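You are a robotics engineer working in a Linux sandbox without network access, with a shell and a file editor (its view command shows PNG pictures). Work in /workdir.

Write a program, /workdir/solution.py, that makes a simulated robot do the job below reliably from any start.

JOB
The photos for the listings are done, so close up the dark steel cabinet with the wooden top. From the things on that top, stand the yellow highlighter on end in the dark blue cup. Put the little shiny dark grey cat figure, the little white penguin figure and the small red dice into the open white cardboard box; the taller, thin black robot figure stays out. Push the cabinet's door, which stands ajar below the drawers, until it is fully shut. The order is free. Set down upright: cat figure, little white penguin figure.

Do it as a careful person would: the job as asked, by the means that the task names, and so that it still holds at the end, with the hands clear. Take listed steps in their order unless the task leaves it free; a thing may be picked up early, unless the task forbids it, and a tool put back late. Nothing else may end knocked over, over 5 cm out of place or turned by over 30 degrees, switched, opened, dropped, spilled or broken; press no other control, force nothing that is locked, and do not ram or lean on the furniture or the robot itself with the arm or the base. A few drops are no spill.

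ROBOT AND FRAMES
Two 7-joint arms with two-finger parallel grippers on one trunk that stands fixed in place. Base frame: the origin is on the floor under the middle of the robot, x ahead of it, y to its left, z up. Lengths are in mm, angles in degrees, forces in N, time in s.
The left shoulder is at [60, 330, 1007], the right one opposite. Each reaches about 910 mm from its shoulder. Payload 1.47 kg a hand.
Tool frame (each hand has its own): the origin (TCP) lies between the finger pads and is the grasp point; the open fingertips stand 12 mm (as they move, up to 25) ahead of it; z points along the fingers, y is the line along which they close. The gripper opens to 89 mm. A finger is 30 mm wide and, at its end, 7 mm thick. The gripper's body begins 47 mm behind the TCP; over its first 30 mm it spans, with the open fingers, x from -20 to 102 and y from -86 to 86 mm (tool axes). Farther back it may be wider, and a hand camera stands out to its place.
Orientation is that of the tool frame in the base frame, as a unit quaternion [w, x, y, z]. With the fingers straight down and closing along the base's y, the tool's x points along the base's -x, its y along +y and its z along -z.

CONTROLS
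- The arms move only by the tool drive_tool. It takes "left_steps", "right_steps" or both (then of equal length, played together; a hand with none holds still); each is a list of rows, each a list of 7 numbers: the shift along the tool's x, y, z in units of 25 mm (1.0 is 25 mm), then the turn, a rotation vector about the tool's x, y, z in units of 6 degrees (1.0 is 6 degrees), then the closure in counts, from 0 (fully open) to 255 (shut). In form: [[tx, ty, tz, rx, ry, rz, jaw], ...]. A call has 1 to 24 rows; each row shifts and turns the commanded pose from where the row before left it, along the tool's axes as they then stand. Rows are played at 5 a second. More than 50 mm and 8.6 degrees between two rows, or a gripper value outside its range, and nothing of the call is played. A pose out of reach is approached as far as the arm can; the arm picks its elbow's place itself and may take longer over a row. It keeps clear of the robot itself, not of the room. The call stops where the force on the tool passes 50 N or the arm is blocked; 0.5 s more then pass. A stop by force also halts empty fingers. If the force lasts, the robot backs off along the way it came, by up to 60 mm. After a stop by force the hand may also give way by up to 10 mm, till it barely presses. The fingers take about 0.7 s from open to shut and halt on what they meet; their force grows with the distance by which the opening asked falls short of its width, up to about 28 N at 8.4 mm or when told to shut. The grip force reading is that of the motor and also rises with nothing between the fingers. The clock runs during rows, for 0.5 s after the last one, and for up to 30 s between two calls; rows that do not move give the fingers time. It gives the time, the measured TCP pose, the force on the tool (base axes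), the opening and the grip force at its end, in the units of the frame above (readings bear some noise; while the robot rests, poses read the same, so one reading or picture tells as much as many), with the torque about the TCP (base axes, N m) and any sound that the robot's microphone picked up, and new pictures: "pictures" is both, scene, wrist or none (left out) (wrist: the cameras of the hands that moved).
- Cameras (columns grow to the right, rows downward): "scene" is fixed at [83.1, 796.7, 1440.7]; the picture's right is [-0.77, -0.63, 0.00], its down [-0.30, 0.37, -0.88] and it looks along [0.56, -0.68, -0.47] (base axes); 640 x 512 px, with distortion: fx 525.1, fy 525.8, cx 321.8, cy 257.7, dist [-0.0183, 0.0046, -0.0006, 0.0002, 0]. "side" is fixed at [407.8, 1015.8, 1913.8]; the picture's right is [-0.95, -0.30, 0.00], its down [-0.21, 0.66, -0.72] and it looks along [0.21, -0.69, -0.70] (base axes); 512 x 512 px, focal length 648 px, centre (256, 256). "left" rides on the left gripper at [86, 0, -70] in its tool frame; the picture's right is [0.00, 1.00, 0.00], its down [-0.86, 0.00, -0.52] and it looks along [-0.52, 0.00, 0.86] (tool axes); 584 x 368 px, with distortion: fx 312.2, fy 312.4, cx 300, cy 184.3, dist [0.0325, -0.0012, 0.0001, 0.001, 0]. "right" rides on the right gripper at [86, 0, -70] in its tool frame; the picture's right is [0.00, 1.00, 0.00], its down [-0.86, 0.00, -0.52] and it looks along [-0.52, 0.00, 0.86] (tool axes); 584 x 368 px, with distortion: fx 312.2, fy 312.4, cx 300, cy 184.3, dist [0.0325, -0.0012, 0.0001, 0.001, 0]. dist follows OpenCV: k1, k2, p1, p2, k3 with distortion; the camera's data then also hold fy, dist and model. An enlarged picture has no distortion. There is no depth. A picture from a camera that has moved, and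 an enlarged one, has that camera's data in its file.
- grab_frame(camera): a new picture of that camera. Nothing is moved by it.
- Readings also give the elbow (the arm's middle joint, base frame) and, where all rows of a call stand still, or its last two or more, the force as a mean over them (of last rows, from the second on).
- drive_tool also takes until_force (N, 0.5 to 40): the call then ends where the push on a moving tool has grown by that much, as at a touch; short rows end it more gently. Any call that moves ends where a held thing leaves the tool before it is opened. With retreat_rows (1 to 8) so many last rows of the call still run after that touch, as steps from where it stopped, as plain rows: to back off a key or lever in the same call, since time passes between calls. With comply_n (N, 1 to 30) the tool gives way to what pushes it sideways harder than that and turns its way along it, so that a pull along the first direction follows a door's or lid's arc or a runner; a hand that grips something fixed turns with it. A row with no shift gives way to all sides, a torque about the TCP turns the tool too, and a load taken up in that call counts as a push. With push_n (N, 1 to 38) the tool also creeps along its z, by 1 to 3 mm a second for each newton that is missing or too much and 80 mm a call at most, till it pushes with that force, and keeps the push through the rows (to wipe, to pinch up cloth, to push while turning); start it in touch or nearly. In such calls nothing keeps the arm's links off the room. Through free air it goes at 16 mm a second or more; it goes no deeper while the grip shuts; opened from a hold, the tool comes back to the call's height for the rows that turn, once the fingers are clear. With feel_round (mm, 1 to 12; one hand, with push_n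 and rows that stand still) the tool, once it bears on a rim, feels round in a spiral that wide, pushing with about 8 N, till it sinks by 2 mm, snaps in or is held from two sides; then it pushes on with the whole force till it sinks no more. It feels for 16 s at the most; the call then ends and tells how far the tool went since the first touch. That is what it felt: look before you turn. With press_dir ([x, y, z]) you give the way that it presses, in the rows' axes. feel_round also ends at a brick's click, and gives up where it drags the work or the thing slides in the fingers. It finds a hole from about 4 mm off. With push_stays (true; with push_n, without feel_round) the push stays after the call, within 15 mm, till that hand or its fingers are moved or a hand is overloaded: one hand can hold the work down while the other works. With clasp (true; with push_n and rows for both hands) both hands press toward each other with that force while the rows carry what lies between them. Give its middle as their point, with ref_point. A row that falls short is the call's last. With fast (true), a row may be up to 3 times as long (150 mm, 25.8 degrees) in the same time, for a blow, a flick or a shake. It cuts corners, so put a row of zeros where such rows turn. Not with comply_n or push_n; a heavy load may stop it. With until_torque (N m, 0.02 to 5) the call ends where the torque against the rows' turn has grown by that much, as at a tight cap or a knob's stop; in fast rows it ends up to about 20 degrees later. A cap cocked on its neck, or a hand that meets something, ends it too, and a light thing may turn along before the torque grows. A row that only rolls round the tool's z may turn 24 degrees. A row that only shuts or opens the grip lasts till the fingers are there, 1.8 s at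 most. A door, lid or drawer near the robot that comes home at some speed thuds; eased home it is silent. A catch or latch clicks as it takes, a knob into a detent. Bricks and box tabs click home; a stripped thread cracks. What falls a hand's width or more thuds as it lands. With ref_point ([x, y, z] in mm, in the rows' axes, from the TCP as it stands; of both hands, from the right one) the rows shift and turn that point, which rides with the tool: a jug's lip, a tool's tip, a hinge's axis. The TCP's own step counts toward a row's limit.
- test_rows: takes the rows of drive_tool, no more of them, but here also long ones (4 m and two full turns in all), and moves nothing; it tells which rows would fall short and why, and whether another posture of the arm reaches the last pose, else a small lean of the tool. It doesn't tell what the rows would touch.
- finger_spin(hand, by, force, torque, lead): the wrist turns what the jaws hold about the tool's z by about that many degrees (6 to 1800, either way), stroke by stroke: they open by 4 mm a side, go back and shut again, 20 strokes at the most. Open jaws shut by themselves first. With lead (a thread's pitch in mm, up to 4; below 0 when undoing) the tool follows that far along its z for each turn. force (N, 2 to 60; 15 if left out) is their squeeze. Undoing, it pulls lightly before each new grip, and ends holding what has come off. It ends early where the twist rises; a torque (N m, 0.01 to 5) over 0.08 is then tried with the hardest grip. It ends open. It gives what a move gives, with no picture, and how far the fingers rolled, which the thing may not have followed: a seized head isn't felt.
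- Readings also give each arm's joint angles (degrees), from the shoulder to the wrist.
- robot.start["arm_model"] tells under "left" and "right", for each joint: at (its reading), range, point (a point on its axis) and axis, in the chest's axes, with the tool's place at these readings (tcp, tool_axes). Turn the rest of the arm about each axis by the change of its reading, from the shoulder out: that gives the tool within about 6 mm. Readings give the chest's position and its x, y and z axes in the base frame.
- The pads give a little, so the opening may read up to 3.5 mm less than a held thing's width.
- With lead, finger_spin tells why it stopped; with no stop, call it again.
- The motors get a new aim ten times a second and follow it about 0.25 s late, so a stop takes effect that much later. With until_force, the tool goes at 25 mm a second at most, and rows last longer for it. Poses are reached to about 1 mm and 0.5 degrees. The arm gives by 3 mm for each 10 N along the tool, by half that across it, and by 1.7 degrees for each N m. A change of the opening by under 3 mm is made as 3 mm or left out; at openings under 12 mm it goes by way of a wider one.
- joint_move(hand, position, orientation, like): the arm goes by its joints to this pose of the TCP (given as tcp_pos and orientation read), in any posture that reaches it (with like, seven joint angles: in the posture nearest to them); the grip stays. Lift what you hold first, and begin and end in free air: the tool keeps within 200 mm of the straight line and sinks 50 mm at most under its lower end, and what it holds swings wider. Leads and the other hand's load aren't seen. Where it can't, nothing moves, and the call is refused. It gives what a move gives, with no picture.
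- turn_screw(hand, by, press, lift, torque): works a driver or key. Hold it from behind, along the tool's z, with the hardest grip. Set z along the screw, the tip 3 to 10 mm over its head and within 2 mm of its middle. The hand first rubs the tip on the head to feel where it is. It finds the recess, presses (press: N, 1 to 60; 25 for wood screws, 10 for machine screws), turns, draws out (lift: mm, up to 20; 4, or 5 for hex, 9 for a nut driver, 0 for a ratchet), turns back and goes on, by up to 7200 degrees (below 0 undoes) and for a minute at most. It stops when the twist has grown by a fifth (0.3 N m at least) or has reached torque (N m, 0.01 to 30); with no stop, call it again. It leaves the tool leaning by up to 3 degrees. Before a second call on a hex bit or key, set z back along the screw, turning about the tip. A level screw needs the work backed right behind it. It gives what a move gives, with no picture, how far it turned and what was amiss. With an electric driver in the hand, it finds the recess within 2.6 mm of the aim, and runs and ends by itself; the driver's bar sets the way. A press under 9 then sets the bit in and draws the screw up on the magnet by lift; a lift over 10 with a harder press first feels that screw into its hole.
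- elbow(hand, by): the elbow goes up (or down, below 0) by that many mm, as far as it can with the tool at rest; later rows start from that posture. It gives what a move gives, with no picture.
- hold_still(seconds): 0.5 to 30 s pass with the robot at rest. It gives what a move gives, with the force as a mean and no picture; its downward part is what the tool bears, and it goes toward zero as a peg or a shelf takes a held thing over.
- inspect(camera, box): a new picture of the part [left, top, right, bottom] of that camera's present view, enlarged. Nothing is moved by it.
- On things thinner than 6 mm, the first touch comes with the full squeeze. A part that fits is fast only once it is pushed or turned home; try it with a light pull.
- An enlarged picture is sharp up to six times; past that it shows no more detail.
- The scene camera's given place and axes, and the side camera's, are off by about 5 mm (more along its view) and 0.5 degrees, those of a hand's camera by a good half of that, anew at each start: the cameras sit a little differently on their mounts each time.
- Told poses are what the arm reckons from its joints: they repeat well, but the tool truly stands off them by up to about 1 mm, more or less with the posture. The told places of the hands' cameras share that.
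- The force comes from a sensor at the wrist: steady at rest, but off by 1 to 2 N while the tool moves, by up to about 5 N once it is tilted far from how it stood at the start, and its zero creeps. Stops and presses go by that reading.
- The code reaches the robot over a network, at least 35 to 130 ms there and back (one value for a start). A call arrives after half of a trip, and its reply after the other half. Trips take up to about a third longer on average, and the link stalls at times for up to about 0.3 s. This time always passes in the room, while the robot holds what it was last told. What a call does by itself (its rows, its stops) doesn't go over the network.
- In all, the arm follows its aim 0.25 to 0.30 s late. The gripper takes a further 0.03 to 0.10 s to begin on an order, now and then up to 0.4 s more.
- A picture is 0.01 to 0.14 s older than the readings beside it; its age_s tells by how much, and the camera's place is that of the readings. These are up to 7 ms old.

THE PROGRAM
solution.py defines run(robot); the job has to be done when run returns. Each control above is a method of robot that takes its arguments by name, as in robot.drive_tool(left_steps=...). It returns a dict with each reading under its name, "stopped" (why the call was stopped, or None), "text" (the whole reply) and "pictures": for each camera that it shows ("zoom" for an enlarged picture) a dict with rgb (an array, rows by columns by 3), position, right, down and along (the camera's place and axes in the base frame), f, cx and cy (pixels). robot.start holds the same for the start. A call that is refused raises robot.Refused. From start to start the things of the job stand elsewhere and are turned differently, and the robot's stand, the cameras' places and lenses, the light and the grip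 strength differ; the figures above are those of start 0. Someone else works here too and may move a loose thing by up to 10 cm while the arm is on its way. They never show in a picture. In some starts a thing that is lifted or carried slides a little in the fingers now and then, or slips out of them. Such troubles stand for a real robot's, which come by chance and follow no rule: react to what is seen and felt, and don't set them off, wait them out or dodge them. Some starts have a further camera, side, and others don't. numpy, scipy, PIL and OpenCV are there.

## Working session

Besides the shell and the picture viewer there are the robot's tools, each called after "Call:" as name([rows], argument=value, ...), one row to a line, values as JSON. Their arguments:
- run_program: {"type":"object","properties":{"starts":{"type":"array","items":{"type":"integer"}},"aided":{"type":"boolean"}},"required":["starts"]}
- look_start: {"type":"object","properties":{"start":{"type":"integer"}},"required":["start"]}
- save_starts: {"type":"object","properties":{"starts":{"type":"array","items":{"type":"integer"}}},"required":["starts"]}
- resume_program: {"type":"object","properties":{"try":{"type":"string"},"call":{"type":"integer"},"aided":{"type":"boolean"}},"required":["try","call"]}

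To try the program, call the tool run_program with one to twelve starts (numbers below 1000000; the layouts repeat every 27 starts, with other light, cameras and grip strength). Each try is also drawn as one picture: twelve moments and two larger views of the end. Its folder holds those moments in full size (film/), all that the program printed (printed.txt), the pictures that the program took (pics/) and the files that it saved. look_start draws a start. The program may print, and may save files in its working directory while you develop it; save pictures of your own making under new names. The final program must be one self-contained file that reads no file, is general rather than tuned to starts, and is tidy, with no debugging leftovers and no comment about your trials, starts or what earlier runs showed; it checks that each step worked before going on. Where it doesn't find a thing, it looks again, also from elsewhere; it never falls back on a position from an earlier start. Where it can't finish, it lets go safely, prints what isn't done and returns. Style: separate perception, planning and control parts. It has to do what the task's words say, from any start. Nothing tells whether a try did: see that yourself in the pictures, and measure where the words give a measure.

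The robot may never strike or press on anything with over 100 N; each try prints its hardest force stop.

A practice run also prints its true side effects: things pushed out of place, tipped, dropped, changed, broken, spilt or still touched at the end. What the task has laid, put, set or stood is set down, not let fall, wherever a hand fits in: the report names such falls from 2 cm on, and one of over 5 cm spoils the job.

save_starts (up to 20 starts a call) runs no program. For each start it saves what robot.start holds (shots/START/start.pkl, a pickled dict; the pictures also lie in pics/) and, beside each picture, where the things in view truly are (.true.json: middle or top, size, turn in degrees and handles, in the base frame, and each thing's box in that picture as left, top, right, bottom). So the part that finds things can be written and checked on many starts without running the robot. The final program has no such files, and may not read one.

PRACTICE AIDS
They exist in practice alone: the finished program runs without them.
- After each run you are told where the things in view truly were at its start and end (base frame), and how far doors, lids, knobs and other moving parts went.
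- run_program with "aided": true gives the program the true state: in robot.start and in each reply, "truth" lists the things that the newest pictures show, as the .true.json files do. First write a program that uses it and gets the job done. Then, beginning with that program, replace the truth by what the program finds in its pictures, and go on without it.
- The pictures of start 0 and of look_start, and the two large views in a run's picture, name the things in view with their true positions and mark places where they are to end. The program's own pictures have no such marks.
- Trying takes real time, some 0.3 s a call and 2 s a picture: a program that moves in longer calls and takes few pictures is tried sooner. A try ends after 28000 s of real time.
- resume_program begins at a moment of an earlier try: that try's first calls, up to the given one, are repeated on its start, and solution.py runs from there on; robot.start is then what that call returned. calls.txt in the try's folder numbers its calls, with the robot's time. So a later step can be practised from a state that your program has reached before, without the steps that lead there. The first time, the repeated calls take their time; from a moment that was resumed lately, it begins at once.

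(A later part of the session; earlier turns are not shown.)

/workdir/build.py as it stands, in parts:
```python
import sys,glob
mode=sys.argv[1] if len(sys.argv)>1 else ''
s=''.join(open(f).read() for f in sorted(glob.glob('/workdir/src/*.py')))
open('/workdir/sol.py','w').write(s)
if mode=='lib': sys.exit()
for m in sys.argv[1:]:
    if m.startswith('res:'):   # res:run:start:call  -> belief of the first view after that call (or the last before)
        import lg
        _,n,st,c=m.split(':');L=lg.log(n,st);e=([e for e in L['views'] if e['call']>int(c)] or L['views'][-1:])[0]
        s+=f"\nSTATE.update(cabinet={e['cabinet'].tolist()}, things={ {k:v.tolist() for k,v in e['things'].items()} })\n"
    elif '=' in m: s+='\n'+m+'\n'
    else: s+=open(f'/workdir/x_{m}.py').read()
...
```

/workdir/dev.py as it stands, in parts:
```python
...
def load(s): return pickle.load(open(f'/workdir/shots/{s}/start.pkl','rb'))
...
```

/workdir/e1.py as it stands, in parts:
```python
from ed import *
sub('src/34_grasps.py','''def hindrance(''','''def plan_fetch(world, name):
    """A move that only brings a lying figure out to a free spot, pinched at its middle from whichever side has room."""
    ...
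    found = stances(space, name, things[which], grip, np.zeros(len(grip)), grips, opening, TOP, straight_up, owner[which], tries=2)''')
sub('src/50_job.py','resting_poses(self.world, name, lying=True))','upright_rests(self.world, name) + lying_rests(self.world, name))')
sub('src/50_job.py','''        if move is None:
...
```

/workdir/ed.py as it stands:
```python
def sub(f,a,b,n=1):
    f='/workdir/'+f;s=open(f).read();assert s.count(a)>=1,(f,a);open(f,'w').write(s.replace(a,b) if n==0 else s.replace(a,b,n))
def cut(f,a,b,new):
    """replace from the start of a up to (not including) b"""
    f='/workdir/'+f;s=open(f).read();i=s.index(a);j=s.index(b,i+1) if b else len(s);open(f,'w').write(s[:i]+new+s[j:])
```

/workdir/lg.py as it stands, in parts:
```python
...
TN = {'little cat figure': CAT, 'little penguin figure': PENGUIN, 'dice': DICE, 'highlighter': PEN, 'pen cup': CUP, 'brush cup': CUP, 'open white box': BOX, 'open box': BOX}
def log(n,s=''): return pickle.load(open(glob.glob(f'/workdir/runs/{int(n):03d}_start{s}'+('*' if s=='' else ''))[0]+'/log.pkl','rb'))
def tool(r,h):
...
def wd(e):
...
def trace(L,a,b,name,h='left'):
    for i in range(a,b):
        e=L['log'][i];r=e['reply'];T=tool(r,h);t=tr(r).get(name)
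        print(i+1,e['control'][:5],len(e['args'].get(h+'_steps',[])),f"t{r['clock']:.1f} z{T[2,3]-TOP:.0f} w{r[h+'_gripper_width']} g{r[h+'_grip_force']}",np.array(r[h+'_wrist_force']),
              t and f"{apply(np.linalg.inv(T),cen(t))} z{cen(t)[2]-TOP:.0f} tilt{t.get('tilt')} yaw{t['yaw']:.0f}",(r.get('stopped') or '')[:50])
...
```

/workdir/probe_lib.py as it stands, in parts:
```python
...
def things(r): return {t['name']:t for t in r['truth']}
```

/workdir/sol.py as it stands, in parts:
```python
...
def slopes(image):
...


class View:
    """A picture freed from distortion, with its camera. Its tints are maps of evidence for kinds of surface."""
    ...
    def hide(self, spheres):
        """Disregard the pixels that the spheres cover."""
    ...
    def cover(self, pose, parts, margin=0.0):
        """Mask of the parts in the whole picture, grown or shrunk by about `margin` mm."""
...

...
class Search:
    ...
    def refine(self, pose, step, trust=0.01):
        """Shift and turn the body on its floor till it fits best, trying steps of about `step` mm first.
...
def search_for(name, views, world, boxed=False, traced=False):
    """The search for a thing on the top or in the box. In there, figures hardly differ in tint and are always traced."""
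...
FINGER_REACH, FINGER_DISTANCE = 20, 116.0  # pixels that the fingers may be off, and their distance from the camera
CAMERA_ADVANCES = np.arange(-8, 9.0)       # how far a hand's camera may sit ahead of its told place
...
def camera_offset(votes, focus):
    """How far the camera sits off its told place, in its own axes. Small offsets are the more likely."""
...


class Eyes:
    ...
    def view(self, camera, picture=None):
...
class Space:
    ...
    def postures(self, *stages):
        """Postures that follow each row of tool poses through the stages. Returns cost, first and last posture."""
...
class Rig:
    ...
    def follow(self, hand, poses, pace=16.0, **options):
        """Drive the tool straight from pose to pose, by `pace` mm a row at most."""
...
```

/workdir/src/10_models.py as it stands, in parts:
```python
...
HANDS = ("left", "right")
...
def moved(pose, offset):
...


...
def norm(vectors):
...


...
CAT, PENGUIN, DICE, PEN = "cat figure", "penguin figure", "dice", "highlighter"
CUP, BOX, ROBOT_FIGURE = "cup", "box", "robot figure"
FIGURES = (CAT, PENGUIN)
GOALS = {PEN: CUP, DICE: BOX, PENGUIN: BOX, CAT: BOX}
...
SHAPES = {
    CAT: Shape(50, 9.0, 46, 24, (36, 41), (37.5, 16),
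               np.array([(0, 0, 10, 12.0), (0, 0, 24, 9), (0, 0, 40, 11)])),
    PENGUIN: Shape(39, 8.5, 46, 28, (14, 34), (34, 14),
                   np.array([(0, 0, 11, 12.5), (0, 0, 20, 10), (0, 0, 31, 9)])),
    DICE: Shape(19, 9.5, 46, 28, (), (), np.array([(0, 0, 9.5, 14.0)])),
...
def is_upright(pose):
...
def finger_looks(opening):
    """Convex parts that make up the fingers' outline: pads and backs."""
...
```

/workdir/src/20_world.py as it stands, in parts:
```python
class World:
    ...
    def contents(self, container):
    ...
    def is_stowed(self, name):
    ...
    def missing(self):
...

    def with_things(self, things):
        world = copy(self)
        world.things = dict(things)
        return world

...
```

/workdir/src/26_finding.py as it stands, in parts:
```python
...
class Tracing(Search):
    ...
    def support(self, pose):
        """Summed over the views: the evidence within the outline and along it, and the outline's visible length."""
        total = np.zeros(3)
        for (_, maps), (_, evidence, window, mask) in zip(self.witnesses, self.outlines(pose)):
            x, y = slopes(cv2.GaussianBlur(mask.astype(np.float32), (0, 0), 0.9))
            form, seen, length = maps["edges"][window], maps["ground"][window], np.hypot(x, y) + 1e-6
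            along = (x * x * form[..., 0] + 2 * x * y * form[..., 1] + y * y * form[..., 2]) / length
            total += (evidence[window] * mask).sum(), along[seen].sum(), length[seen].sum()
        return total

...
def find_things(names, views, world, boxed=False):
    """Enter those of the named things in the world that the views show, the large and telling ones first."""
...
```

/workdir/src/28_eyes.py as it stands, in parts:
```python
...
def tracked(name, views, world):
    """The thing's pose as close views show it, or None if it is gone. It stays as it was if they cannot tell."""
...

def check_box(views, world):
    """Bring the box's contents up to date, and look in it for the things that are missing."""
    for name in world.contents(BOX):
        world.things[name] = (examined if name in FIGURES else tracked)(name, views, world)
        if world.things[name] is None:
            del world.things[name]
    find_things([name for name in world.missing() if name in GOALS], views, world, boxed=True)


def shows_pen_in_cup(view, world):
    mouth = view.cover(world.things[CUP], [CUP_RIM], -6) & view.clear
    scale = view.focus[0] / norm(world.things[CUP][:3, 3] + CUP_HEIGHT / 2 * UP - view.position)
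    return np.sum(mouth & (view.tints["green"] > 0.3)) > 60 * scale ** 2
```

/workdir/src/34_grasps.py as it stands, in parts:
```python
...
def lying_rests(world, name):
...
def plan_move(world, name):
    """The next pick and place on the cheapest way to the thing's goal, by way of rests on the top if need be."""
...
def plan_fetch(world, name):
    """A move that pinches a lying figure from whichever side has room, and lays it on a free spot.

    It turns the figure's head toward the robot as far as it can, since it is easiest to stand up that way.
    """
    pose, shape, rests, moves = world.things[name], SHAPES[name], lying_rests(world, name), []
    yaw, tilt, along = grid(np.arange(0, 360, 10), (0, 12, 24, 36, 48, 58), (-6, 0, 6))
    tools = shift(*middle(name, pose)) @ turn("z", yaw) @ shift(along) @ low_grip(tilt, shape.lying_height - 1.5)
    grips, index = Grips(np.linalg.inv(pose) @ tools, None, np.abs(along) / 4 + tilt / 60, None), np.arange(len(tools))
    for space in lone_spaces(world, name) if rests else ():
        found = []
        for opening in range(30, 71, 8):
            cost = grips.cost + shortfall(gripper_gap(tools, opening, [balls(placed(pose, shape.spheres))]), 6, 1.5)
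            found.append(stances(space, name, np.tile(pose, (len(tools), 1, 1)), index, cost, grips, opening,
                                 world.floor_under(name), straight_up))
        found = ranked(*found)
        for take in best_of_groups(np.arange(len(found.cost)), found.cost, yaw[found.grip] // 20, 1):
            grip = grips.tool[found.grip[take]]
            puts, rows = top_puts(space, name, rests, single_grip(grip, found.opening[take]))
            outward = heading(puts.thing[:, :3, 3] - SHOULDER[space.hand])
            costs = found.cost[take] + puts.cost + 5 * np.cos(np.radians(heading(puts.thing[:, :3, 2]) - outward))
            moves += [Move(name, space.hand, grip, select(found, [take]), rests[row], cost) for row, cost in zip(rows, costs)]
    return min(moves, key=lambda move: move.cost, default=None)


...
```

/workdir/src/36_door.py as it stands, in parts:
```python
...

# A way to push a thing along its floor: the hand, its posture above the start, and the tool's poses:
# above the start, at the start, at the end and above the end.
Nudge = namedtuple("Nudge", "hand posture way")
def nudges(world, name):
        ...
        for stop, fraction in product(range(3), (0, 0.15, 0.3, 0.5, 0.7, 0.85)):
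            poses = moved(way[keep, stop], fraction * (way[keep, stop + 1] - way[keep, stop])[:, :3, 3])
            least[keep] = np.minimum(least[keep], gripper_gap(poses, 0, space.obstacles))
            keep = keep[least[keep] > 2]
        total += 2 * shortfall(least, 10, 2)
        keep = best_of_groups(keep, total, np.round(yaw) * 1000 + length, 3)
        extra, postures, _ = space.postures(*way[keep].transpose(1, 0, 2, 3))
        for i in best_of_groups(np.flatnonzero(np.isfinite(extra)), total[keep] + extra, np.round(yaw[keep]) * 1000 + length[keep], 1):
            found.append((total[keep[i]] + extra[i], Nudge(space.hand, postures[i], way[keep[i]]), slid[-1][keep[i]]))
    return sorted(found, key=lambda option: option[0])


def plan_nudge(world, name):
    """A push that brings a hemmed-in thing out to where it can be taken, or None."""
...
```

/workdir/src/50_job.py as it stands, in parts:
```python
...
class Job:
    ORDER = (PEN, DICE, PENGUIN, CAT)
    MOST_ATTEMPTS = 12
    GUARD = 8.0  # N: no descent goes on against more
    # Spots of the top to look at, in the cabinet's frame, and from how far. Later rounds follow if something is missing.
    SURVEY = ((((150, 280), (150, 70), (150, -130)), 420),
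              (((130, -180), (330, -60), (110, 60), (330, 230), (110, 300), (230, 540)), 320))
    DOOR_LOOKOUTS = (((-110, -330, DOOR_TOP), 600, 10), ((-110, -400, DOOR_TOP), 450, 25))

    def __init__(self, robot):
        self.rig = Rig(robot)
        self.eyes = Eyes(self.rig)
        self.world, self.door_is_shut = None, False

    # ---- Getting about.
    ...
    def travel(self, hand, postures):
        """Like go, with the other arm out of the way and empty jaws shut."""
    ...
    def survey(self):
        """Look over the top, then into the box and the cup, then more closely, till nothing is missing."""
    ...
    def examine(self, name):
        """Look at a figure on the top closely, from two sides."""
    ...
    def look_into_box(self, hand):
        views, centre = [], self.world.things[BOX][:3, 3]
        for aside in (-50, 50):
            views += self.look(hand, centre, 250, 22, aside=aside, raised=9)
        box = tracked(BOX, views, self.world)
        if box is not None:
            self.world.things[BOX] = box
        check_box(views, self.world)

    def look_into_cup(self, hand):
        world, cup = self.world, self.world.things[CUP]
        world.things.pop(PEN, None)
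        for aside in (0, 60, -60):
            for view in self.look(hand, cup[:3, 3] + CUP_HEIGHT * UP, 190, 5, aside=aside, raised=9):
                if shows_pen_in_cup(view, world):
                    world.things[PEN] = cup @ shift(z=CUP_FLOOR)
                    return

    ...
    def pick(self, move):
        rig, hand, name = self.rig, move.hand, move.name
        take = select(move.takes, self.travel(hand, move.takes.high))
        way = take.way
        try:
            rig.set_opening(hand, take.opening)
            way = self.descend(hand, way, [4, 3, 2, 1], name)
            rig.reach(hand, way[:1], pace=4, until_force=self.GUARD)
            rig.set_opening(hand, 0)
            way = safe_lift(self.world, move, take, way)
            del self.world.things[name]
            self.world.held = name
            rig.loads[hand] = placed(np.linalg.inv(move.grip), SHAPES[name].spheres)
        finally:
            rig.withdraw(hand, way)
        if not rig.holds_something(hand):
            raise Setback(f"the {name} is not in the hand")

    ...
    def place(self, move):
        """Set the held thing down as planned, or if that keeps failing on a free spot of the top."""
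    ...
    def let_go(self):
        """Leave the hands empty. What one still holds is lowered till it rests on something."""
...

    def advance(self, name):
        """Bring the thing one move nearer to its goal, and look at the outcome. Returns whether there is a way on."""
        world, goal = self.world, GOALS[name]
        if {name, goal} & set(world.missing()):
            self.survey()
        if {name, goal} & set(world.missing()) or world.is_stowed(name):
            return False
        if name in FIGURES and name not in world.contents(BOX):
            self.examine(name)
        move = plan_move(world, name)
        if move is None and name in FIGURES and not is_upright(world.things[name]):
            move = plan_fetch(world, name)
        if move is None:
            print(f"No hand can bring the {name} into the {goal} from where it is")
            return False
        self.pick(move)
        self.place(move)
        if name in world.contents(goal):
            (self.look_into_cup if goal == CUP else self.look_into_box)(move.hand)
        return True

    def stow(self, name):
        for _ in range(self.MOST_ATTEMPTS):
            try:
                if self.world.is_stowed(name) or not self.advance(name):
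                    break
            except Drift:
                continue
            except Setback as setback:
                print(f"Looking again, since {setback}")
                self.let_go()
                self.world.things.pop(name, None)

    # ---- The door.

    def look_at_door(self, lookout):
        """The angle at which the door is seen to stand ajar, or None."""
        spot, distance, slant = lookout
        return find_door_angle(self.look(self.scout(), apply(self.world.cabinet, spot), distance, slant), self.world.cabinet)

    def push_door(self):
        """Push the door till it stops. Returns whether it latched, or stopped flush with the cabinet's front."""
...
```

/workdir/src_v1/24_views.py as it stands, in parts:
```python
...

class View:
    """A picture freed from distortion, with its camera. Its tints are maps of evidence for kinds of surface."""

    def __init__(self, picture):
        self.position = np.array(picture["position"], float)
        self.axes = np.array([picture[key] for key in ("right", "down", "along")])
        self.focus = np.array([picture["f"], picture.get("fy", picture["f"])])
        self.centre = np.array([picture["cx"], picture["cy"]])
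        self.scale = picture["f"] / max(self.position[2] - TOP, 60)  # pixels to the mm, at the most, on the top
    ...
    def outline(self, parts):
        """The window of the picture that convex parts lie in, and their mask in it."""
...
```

View /workdir/v.png

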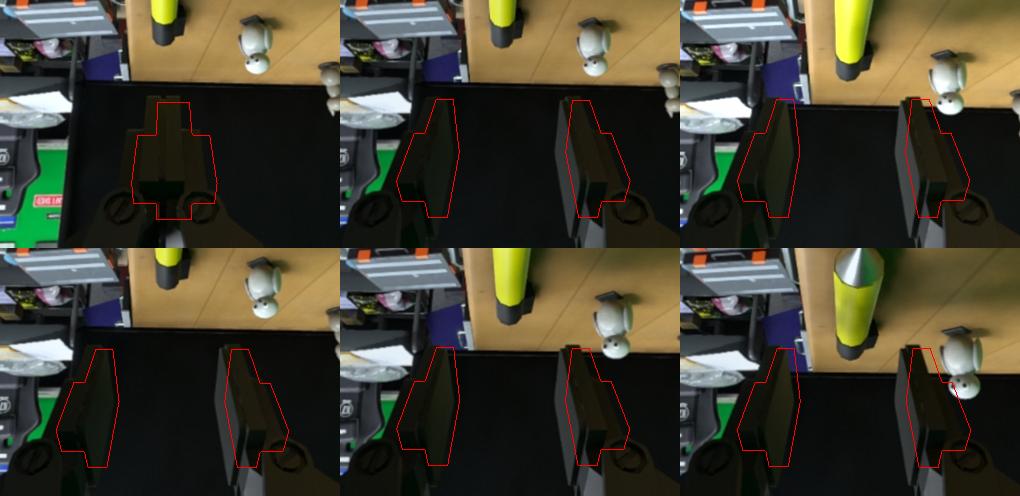

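```bash
cd /workdir && cat > t43.py <<'E'
from lg import *
import sys
def votes2(view, tool, opening):
    form, reach, votes = view.edges(), FINGER_REACH, []
    for advance in CAMERA_ADVANCES:
        mask = view.cover(moved(tool, -advance * view.axes[2]), finger_looks(opening)).astype(np.float32)
        rows, columns = np.nonzero(mask)
        top, left, right = rows.min() - 8, columns.min() - 8, columns.max() + 8
        x,y = slopes(cv2.GaussianBlur(mask,(0,0),0.9)[top:top + 60, left:right])
        t=np.dstack([x*x,2*x*y,y*y])/(np.hypot(x,y)[...,None]+1e-6)
        votes.append(cv2.matchTemplate(form[top - reach:top + 60 + reach, left - reach:right + reach], t, cv2.TM_CCORR))
    return np.array(votes)
def votes3(view, tool, opening):
    grey, reach, votes = np.log(view.rgb.mean(2) + 20), FINGER_REACH, []
    grey=np.tanh((cv2.GaussianBlur(grey,(0,0),0.7)-cv2.GaussianBlur(grey,(0,0),3))/0.1)
    for advance in CAMERA_ADVANCES:
        mask = view.cover(moved(tool, -advance * view.axes[2]), finger_looks(opening)).astype(np.float32)
        rows, columns = np.nonzero(mask)
        top, left, right = rows.min() - 8, columns.min() - 8, columns.max() + 8
        edges = (cv2.GaussianBlur(mask, (0, 0), 2) - cv2.GaussianBlur(mask, (0, 0), 0.8))[top:top + 60, left:right]
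        votes.append(cv2.matchTemplate(grey[top - reach:top + 60 + reach, left - reach:right + reach], edges, cv2.TM_CCOEFF_NORMED))
    return np.array(votes)
R=[]
for d in sorted(glob.glob('runs/'+sys.argv[1]+'_*')):
    L=pickle.load(open(d+'/log.pkl','rb'))
    for h in HANDS:
        S=[0,0,0];out=[]
        for e in L['views']:
            if e['camera']!=h or not e['call']: continue
            o=L['log'][e['call']-1]['reply'][h+'_gripper_width']
            if 1<o<35 or o>70: continue
            v=View(e['picture']);V=[f(v,e['tool'],o) for f in (finger_votes,votes2,votes3)];S=[s+x for s,x in zip(S,V)]
            out.append([[*camera_offset(x,v.focus),x.max()] for x in V])
        if out:
            out=np.array(out);fin=np.array([camera_offset(s,v.focus) for s in S]);print(d[5:],h[0],len(out),*fin,flush=True)
            out[:,:,:3]-=fin;R.append(out)
pickle.dump(R,open(f'fv{sys.argv[1]}.pkl','wb'))
E
export OMP_NUM_THREADS=1; (python3 t43.py 017 > a0.txt & python3 t43.py 016 > a1.txt; wait); cat a0.txt a1.txt; python3 - <<'E'
import pickle,numpy as np
R=np.concatenate(pickle.load(open('/workdir/fv016.pkl','rb'))+pickle.load(open('/workdir/fv017.pkl','rb')))
for k in range(3):
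    e=np.linalg.norm(R[:,k,:2],axis=1);bad=e>2.5
    print(k,len(e),bad.sum(),np.sqrt((R[~bad,k,:3]**2).mean(0)).round(2),'peak good',np.percentile(R[~bad,k,3],[1,5,20,50]).round(2),'bad',np.sort(R[bad,k,3]).round(2)[-8:])
E
```

```text
017_start58 l 32 [-1.5 -1.1 -1. ] [-1.5 -1.1 -1. ] [-1.5 -1.1 -1. ]
017_start59 l 42 [-1.1  0.4 -1. ] [-1.1  0.4 -2. ] [-1.1  0.4 -2. ]
017_start61 l 47 [ 1.5  0.8 -2. ] [ 1.5  0.8 -2. ] [ 1.5  0.8 -2. ]
017_start63 l 32 [-1.1  2.9  4. ] [-1.1  2.9  4. ] [-1.1  2.9  4. ]
017_start64 l 21 [-1.5  2.3 -2. ] [-1.1  2.3 -2. ] [-1.5  2.3 -2. ]
017_start64 r 12 [0.  0.4 5. ] [0. 0. 4.] [0. 0. 5.]
017_start66 l 26 [-0.7 -0.4  4. ] [-0.7 -0.4  4. ] [-0.7 -0.4  4. ]
017_start66 r 12 [-0.4  0.4  2. ] [-0.4  0.   2. ] [-0.4  0.4  2. ]
017_start68 l 34 [ 1.1 -1.4  4. ] [ 1.1 -1.4  4. ] [ 1.1 -1.4  4. ]
017_start68 r 5 [-0.4 -2.6  2. ] [-0.4 -2.6  1. ] [-0.7 -2.6  2. ]
017_start69 l 63 [2.6 0.7 2. ] [2.6 0.7 2. ] [2.6 0.7 2. ]
017_start69 r 41 [-1.9  1.1 -1. ] [-1.9  0.7 -1. ] [-1.9  1.1 -1. ]
016_start27 l 32 [1.  1.7 7. ] [1.1 1.4 6. ] [1.  1.4 7. ]
016_start33 l 21 [1.4 0.  3. ] [1.5 0.  2. ] [1.5 0.  2. ]
016_start33 r 14 [2.9 0.7 2. ] [ 3.4  0.7 -1. ] [2.9 0.7 3. ]
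016_start40 l 34 [-1.5  0.  -1. ] [-1.5  0.  -1. ] [-1.5  0.  -1. ]
016_start40 r 5 [ 1.1 -2.2  1. ] [ 1.1 -1.8  1. ] [ 1.1 -1.8  1. ]
016_start44 l 48 [-0.7 -1.5 -1. ] [-0.7 -1.5 -1. ] [-0.7 -1.5 -1. ]
016_start48 l 32 [ 0.4 -1.5 -2. ] [ 0.4 -1.5 -2. ] [ 0.8 -1.5 -2. ]
016_start48 r 5 [-0.4 -0.4 -2. ] [-0.4 -0.4 -2. ] [-0.4 -0.4 -2. ]
016_start51 l 32 [-1.8 -0.4  4. ] [-1.8 -0.4  4. ] [-1.8 -0.4  4. ]
0 590 12 [0.4  0.37 1.04] peak good [23.13 30.07 45.47 73.01] bad [16.7  17.56 20.63 21.59 26.76 29.13 32.2  32.76]
1 590 5 [0.38 0.37 0.9 ] peak good [134.32 196.92 284.48 372.7 ] bad [  8.89  20.19  40.4  101.15 336.73]
2 590 5 [0.4  0.39 1.14] peak good [0.14 0.29 0.39 0.5 ] bad [0.12 0.13 0.13 0.2  0.43]
```

```bash
cd /workdir && python3 - <<'E'
from ed import *
sub('src/24_views.py',"class View:",'''def tracer(mask):
    """Weights (xx, xy, yy) that sum up the edges of a view along the mask's outline."""
    x, y = slopes(cv2.GaussianBlur(mask.astype(np.float32), (0, 0), 0.9))
    return cv2.merge([x * x, 2 * x * y, y * y]) / (np.hypot(x, y)[..., None] + 1e-6)


class View:''')
cut('src/26_finding.py',"            x, y = slopes(cv2.GaussianBlur(mask","        return total",'''            seen = maps["ground"][window]
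            weights = tracer(mask)[seen]
            total += (evidence[window] * mask).sum(), (weights * maps["edges"][window][seen]).sum(), weights[:, ::2].sum()
''')
cut('src/28_eyes.py',"    grey, reach, votes = np.log","    return np.array(votes)",'''    edges, reach, votes = view.edges(), FINGER_REACH, []
    for advance in CAMERA_ADVANCES:
        mask = view.cover(moved(tool, -advance * view.axes[2]), finger_looks(opening))
        rows, columns = np.nonzero(mask)
        top, left, right = rows.min() - 8, columns.min() - 8, columns.max() + 8
        around = edges[top - reach:top + 60 + reach, left - reach:right + reach]
        votes.append(cv2.matchTemplate(around, tracer(mask[top:top + 60, left:right]), cv2.TM_CCORR))
''')
# nudge + caps
cut('src/50_job.py',"    def advance(self, name):","    # ---- The door.",'''    def push_free(self, name, nudge):
        """Push a hemmed-in thing out into the open. Where it has got to has to be seen anew."""
        rig, hand = self.rig, nudge.hand
        self.travel(hand, [nudge.posture])
        del self.world.things[name]
        try:
            rig.reach(hand, nudge.way[1:], pace=4, until_force=self.GUARD)
        finally:
            rig.follow(hand, [moved(rig.pose(hand), (nudge.way[0] - nudge.way[1])[:3, 3])], pace=11)

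    def advance(self, name):
        """Bring the thing one move nearer to its goal, and look at the outcome. Returns whether there is a way on."""
        world, goal = self.world, GOALS[name]
        if {name, goal} & set(world.missing()):
            self.survey()
        if {name, goal} & set(world.missing()) or world.is_stowed(name):
            return False
        if name in FIGURES and name not in world.contents(BOX):
            self.examine(name)
        if move := plan_move(world, name) or plan_fetch(world, name):
            self.pick(move)
            self.place(move)
            if name in world.contents(goal):
                (self.look_into_cup if goal == CUP else self.look_into_box)(move.hand)
        elif nudge := plan_nudge(world, name):
            self.push_free(name, nudge)
        else:
            print(f"No hand can bring the {name} into the {goal} from where it is")
            return False
        return True

    def stow(self, name):
        while self.attempts[name] < self.MOST_ATTEMPTS and not self.world.is_stowed(name):
            self.attempts[name] += 1
            try:
                if not self.advance(name):
                    return
            except Drift:
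                continue
            except Setback as setback:
                print(f"Looking again, since {setback}")
                self.let_go()
                self.world.things.pop(name, None)

''')
sub('src/50_job.py',"        self.world, self.door_is_shut = None, False\n","        self.world, self.door_is_shut, self.attempts = None, False, dict.fromkeys(GOALS, 0)\n")
sub('src/50_job.py',"    MOST_ATTEMPTS = 12\n","    MOST_ATTEMPTS = 14  # for each thing\n")
sub('src/34_grasps.py','''    pose, shape, rests, moves = world.things[name], SHAPES[name], lying_rests(world, name), []
''','''    if name not in FIGURES or is_upright(world.things[name]):
        return None
    pose, shape, rests, moves = world.things[name], SHAPES[name], lying_rests(world, name), []
''')
sub('src/34_grasps.py','and lays it on a free spot.\n','and lays it on a free spot, or None.\n')
sub('src/36_door.py','''# A way to push a thing along its floor: the hand, its posture above the start, and the tool's poses:
# above the start, at the start, at the end and above the end.''','''# A way to push a thing along its floor: the hand, its posture above the start, and the tool's poses
# above the start, at the start and at the end.''')
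sub('src/36_door.py',"Nudge(space.hand, postures[i], way[keep[i]])","Nudge(space.hand, postures[i], way[keep[i], :3])")
sub('src/50_job.py','''        box = tracked(BOX, views, self.world)
        if box is not None:
            self.world.things[BOX] = box
        check_box(views, self.world)
''','''        check_box(views, self.world)
''')
cut('src/28_eyes.py',"def check_box(","def shows_pen",'''def check_box(views, world):
    """Bring the box and its contents up to date, and look in it for the things that are missing."""
    box = tracked(BOX, views, world)
    if box is None:
        world.forget(BOX)
        return
    world.things[BOX] = box
    for name in world.contents(BOX):
        world.things[name] = (examined if name in FIGURES else tracked)(name, views, world)
        if world.things[name] is None:
            world.forget(name)
    find_things([name for name in world.missing() if name in GOALS], views, world, boxed=True)


''')
sub('src/20_world.py',"    def with_things(",'''    def forget(self, name):
        """Give up the belief in a thing's place, and in that of all it holds."""
        for gone in [name] + (self.contents(name) if name in (BOX, CUP) else []):
            self.things.pop(gone, None)

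    def with_things(''')
sub('src/50_job.py',"self.world.things.pop(name, None)","self.world.forget(name)")
sub('src/50_job.py',"world.things.pop(PEN, None)","world.forget(PEN)")
sub('src/50_job.py',"del self.world.things[name]","self.world.forget(name)",0)
E
python3 build.py lib; cat off.py | head -60; cat mc.py | head -70
```

```text
import os,dev,time,sys
from sol import *
np.set_printoptions(precision=1,suppress=True,linewidth=170)
NAMES={CAT:'little cat figure',PENGUIN:'little penguin figure',DICE:'dice',PEN:'highlighter',CUP:'pen cup',BOX:'open white box'}
WIDTH={CAT:15,PENGUIN:16,DICE:19,PEN:16}
def world(s):
    p,R,a=dev.frame(s);th=dev.truth(s);d=dev.load(s)
    w=World(shift(*p)@turn('z',a),{});w.door_angle=25
    for n,k in NAMES.items():
        t=th.get(k) or th.get({'pen cup':'brush cup','open white box':'open box'}[k]) or dict(top=[260,640,0],yaw=0);c=t.get('centre',t.get('top'))
        w.things[n]=lying_pose(n,c[0],c[1],t['yaw']+180) if n==PEN else shift(c[0],c[1],TOP)@turn('z',t['yaw'])
    w.things[ROBOT_FIGURE]=w.cabinet@shift(291,330,TOP)
    for h in HANDS: w.postures[h]=np.radians(READING_ZERO+READING_SIGN[h]*np.array(d[h+'_joint angles']))
    return w
def tilt(T): return f"{np.degrees(np.arccos(-T[2,2]))*np.sign(T[2,0]+1e-9):.0f}"
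def play(w,todo,out):
    todo=list(todo);ok=True
    for it in range(10):
        if not todo: break
        n=todo[0];m=plan_move(w,n)
        if m is None and n in FIGURES and not is_upright(w.things[n]): m=plan_fetch(w,n);out.append('F')
        if m is None:
            u=plan_nudge(w,n)
            if u:
                p=[p for _,v,p in nudges(w,n) if np.allclose(v.way,u.way)][0];out+=['N',f"{u.hand[0]} t{tilt(u.way[1])} by {(p-w.things[n])[:2,3].round()}"];w.things[n]=p;continue
        if m is None: out.append(n[:3]+' NONE');todo.pop(0);ok=False;continue
        w=w.with_idle_arm_parked(m.hand);w=w.with_things({k:v for k,v in w.things.items() if k!=n})
        low=n==PENGUIN and apply(m.grip,(0,0,15))[2]<22
        p=plan_puts(w,m,(24 if low else WIDTH[n])+9,[] if m.rest is None else [m.rest])
        if not len(p.cost): out.append(n[:3]+' NOPUT');todo.pop(0);ok=False;continue
        drop=p.thing[0][2,3]-TOP-3
        out.append(f"{n[:3]} {m.hand[0]}{'' if m.rest is None else '*'} {m.cost:.1f} t{tilt(m.takes.way[0,0])},{tilt(p.way[0,0])}"+(f' d{drop:.0f}' if n==DICE and drop>1 else ''))
        w.things[n]=p.thing[0]
        if m.rest is None: todo.pop(0)
    return w,ok and not todo
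ORD={'a':[PEN,DICE,PENGUIN,CAT],'b':[PEN,PENGUIN,CAT,DICE],'c':[PEN,CAT,PENGUIN,DICE]}[os.getenv('ORD','a')]
if __name__=='__main__':
  for s in [int(a) for a in sys.argv[1:]] or range(27):
    out=[];t=time.time();w=world(s);play(w,ORD,out)
    print(s,f"B{norm(w.things[BOX][:3,3]-SHOULDER['left']):.0f}",' | '.join(out),f'{time.time()-t:.0f}s',flush=True)
from off import *
# mc.py near|way|box seed count [thing]: a dropped thing slides till it touches something
def scenario(mode,seed,k,only=None):
    R=np.random.default_rng([seed,k])
    s=int(R.integers(27));w=world(s);n=[PEN,DICE,PENGUIN,CAT][R.integers(4)] if mode!='box' else FIGURES[R.integers(2)]
    if only: n=[x for x in GOALS if x.startswith(only)][0]
    w,_=play(w,ORD[1:ORD.index(n)] if n!=PEN else [],[])
    if n!=PEN: del w.things[PEN]
    sp=Space(w,'left',without=(n,));S=SHAPES[n].spheres;gap=lambda p:least_gap(sp.obstacles,carried(p[None],S),S[:,3]-1.5)[0]
    for t in range(200):
        c=middle(n,w.things[n])[:2]+R.normal(size=2)*15
        if mode=='way': c=c+R.uniform(0.2,1)*(w.things[GOALS[n]][:2,3]-c)
        if mode=='box': c=apply(w.things[BOX],(*R.uniform(-1,1,2)*(60,40),0))[:2]
        yaw=R.uniform(0,360);mk=lambda c,yaw:shift(*c,TOP)@turn('z',yaw) if n==DICE else lying_pose(n,*c,yaw,TOP+3*(mode=='box'))
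        if gap(mk(c,yaw))<0 or w.is_within(BOX,(*c,0))!=(mode=='box') or w.is_within(CUP,(*c,0)): continue
        a=R.uniform(0,6.3);d=np.array([np.cos(a),np.sin(a)])
        for step in range(int(R.exponential(60 if n==PEN else 35))):
            for dy in (0,2,-2):
                if gap(mk(c+d,yaw+dy))>=0: c,yaw=c+d,yaw+dy;break
            else: break
        if w.on_top((*c,0)): break
    w.things[n]=mk(c,yaw);return s,w,n
if __name__=='__main__':
  mode,seed,count=sys.argv[1],int(sys.argv[2]),int(sys.argv[3]);res={}
  for k in range(count):
    s,w,n=scenario(mode,seed,k,sys.argv[4] if len(sys.argv)>4 else None);p=w.things[n];c=middle(n,p)[:2];S=SHAPES[n].spheres;sp=Space(w,'left',without=(n,))
    out=[];t=time.time();_,ok=play(w,[n],out)
    res.setdefault(n,[]).append(ok)
    if not ok or any(o in 'FN' for o in out):
        I=np.linalg.inv(w.cabinet);d=lambda o:least_gap([o],carried(p[None],S),S[:,3])[0]
        print('ok  ' if ok else 'FAIL',k,s,n[:3],apply(I,(*c,0))[:2].round(),f"dir{heading((I@p)[:3,2]):.0f} reach",[int(norm(np.r_[c,TOP]-SHOULDER[h])) for h in HANDS],f"box{d(box_walls(w.things[BOX])):.0f} cup{d(cup_wall(w.things[CUP])):.0f} any{least_gap(sp.obstacles,carried(p[None],S),S[:,3])[0]:.0f}",' | '.join(out)[:130],flush=True)
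  print({n[:3]:f'{sum(v)}/{len(v)}' for n,v in res.items()})
```

```bash
cd /workdir && cat lg.py; cat > t44.py <<'E'
from lg import *
import sys
for d in sorted(glob.glob('runs/'+sys.argv[1]+'_*')):
    L=pickle.load(open(d+'/log.pkl','rb'));E=[e for e in L['views'] if e['tag']=='look_into_box'];out=[]
    for a,b in zip(E[::2],E[1::2]):
        vs=[]
        for e in (a,b):
            v=View(e['picture']);v.position=e['position'];v.hide(e['body']);vs.append(v)
        w=wd(b);s=search_for(BOX,vs,w);f=s.refine(w.things[BOX],4,0.1);out.append(f"{f.match:.2f}/{f.shown:.2f}")
    print(d[5:],*out,flush=True)
E
export OMP_NUM_THREADS=1; (python3 t44.py 017 > a0.txt & python3 t44.py 016 > a1.txt; wait); cat a0.txt a1.txt
```

```text
import pickle,glob,numpy as np,dev
from sol import *
np.set_printoptions(precision=1,suppress=True,linewidth=170)
TN = {'little cat figure': CAT, 'little penguin figure': PENGUIN, 'dice': DICE, 'highlighter': PEN, 'pen cup': CUP, 'brush cup': CUP, 'open white box': BOX, 'open box': BOX}
def log(n,s=''): return pickle.load(open(glob.glob(f'/workdir/runs/{int(n):03d}_start{s}'+('*' if s=='' else ''))[0]+'/log.pkl','rb'))
def tool(r,h):
    T=shift(*r[h+'_tcp_pos']);T[:3,:3]=Rotation.from_quat(np.roll(r[h+'_orientation'],-1)).as_matrix();return T
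def tr(r): return {TN[t['name']]:t for t in r.get('truth') or () if t['name'] in TN}
def cen(t): return np.array(t.get('centre',t.get('top')),float)
def mk(e):
    v=View(e['picture']);v.position=e['position'].copy();v.hide(e['body']);return v
def wd(e):
    w=World(e['cabinet'],{});w.things=dict(e['things']);return w
def post(r,h): return READING_ZERO+READING_SIGN[h]*np.array(r[h+'_joint angles'])
def trace(L,a,b,name,h='left'):
    for i in range(a,b):
        e=L['log'][i];r=e['reply'];T=tool(r,h);t=tr(r).get(name)
        print(i+1,e['control'][:5],len(e['args'].get(h+'_steps',[])),f"t{r['clock']:.1f} z{T[2,3]-TOP:.0f} w{r[h+'_gripper_width']} g{r[h+'_grip_force']}",np.array(r[h+'_wrist_force']),
              t and f"{apply(np.linalg.inv(T),cen(t))} z{cen(t)[2]-TOP:.0f} tilt{t.get('tilt')} yaw{t['yaw']:.0f}",(r.get('stopped') or '')[:50])
def crop(v,c,rad,size=250,img=None):
    u=v.project(np.array([c],float))[0];w=v.focus[0]*rad/norm(c-v.position)
    M=np.array([[size/2/w,0,size/2-u[0]*size/2/w],[0,size/2/w,size/2-u[1]*size/2/w]])
    return cv2.warpAffine(np.clip(v.rgb if img is None else img,0,255).astype(np.uint8),M,(size,size),flags=cv2.INTER_CUBIC)
def grey(ev): return np.dstack([(ev+1)*127]*3)
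def ortho(v,c,zaxis,xaxis,S=7,W=44,H=50):
    a,b=np.meshgrid((np.arange(W*S)-W*S/2)/S,(H*S/2-np.arange(H*S))/S)
    P=c+a[...,None]*xaxis+b[...,None]*zaxis
    px=v.project(P.reshape(-1,3)).reshape(H*S,W*S,2).astype(np.float32)
    im=cv2.remap(v.rgb,px,None,cv2.INTER_CUBIC);im=(255*(np.clip(im,0,255)/np.percentile(im,99.5)).clip(0,1)**0.7).astype(np.uint8)
    for k in range(-30,31,5):
        cv2.line(im,(0,int(H*S/2-k*S)),(12 if k%10==0 else 6,int(H*S/2-k*S)),(255,0,0));cv2.line(im,(int(W*S/2+k*S),0),(int(W*S/2+k*S),12 if k%10==0 else 6),(255,0,0))
    return im
017_start58 1.00/0.91 1.00/0.88 1.00/0.84
017_start59 0.97/0.99 0.99/0.93 0.98/0.90
017_start61 0.99/0.95 0.99/0.92 0.99/0.89
017_start63 1.00/0.95 1.00/0.91 1.00/0.88
017_start64 0.98/0.92 1.00/0.93 0.98/0.86
017_start66 1.00/0.96 1.00/0.93 1.00/0.85
017_start68 1.00/0.96 1.00/0.92 1.00/0.88
017_start69 0.71/0.56 0.95/0.49 1.00/0.44 -0.03/0.00 0.07/0.00 0.22/0.00 0.24/0.00
016_start27 1.00/0.95 1.00/0.91 1.00/0.88
016_start33 1.00/0.94 1.00/0.90 0.99/0.88
016_start40 0.98/0.86 0.99/0.84 0.99/0.81
016_start44 0.99/0.99 0.99/0.99 0.99/0.95 0.99/0.92 0.99/0.87
016_start48 0.97/0.90 0.98/0.87 0.98/0.84
016_start51 0.99/0.96 0.99/0.93 0.99/0.90
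```

```bash
cd /workdir && python3 - <<'E'
from ed import *
sub('off.py',"if m is None and n in FIGURES and not is_upright(w.things[n]): m=plan_fetch(w,n);out.append('F')","if m is None: m=plan_fetch(w,n);out+=['F']*bool(m)")
E
export OMP_NUM_THREADS=1; (python3 off.py $(seq 0 2 26) > a0.txt & python3 off.py $(seq 1 2 26) > a1.txt; wait); cat a0.txt a1.txt | sort -n; python3 build.py dev
```

```text
0 B860 hig l 3.6 t60,-18 | dic l 3.1 t41,41 d12 | pen l 2.4 t48,48 | cat l 1.3 t48,48 7s
1 B897 hig l 4.0 t60,-18 | dic l 4.1 t48,48 d17 | pen l 3.1 t55,55 | cat l 2.2 t41,41 5s
2 B598 hig l 3.3 t48,-30 | dic l 0.0 t0,0 | pen l 0.0 t0,0 | cat l 0.0 t0,0 6s
3 B547 hig l 2.7 t60,-14 | dic l 0.1 t25,25 | pen l 0.0 t0,0 | cat l 0.0 t15,15 6s
4 B788 hig l 5.6 t48,-34 | dic l 0.6 t25,25 | pen l 0.7 t41,41 | cat l 0.5 t48,48 13s
5 B614 hig l 4.9 t-38,28 | dic l 0.2 t0,0 | pen l 0.0 t0,0 | cat l 0.0 t0,0 7s
6 B786 hig r 9.1 t-38,44 | dic l 0.3 t34,34 | pen l 1.0 t55,55 | cat r 1.0 t41,41 17s
7 B858 hig l 2.5 t60,-14 | dic l 7.3 t41,41 d12 | pen l 3.4 t48,48 | cat l 1.0 t41,41 7s
8 B857 hig l 2.1 t60,-14 | dic l 2.4 t34,34 d6 | pen r 1.6 t48,48 | cat l 0.5 t41,41 9s
9 B482 hig l 4.5 t-38,28 | dic l 2.1 t15,15 | pen l 0.0 t0,0 | cat l 0.0 t15,15 5s
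10 B825 hig r 3.3 t60,-18 | dic l 1.6 t34,34 d6 | pen r 3.4 t55,55 | cat l 0.3 t34,34 10s
11 B789 hig l 2.1 t60,-14 | dic r 3.2 t41,41 d12 | pen l 0.8 t48,48 | cat l 0.8 t48,48 14s
12 B836 hig r 3.2 t60,-14 | dic l 2.8 t41,41 | pen l 1.1 t48,48 | cat r 0.8 t41,41 10s
13 B897 hig l 3.6 t60,-18 | dic l 4.6 t48,48 d17 | pen l 2.8 t48,48 | cat r* 5.9 t34,34 | cat l 2.7 t41,41 5s
14 B855 hig l 3.6 t60,-18 | dic l 4.3 t41,41 d12 | pen l 1.3 t41,41 | cat l 3.3 t55,55 7s
15 B804 hig r 5.2 t60,-26 | dic r 0.5 t34,34 | pen r 0.6 t34,34 | cat r 0.3 t41,41 17s
16 B630 hig l 4.1 t48,-30 | dic l 0.5 t15,15 | pen l 0.0 t15,15 | cat l 0.0 t0,0 6s
17 B869 hig l 6.2 t-38,28 | dic l 4.5 t41,41 d12 | pen l 3.8 t41,41 | cat l 2.6 t41,41 5s
18 B858 hig l 2.1 t60,-14 | dic l 3.0 t48,48 d6 | pen l 1.6 t48,48 | cat l 0.9 t48,48 7s
19 B876 hig l 3.0 t60,-22 | dic l 3.2 t41,41 d12 | pen l 1.8 t41,41 | cat l 1.4 t55,55 5s
20 B610 hig l 3.7 t48,-30 | dic l 0.0 t0,0 | pen l 0.2 t25,25 | cat l 0.0 t0,0 6s
21 B883 hig l 4.0 t60,-18 | dic r* 7.5 t41,41 | dic l 4.2 t41,41 d17 | pen l 3.8 t48,48 | cat l 2.0 t41,41 7s
22 B871 hig l 2.1 t60,-14 | dic l 3.8 t48,48 d17 | pen l 2.7 t41,41 | cat l 2.4 t55,55 6s
23 B503 hig l* 5.1 t-20,-20 | hig l 2.1 t60,-14 | dic l 0.0 t0,0 | pen l 0.0 t0,0 | cat l 0.0 t0,0 8s
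24 B816 hig l 10.7 t36,-31 | dic l 1.2 t34,34 | pen l 0.9 t41,41 | cat l 0.5 t48,48 9s
25 B577 hig l* 5.1 t0,0 | hig l 2.1 t60,-14 | dic l 0.1 t25,25 | pen l 0.0 t0,0 | cat l 0.0 t15,15 7s
26 B729 hig l 3.6 t60,-18 | dic l 0.1 t25,25 | pen l 1.3 t55,55 | cat l 0.3 t34,34 6s
```

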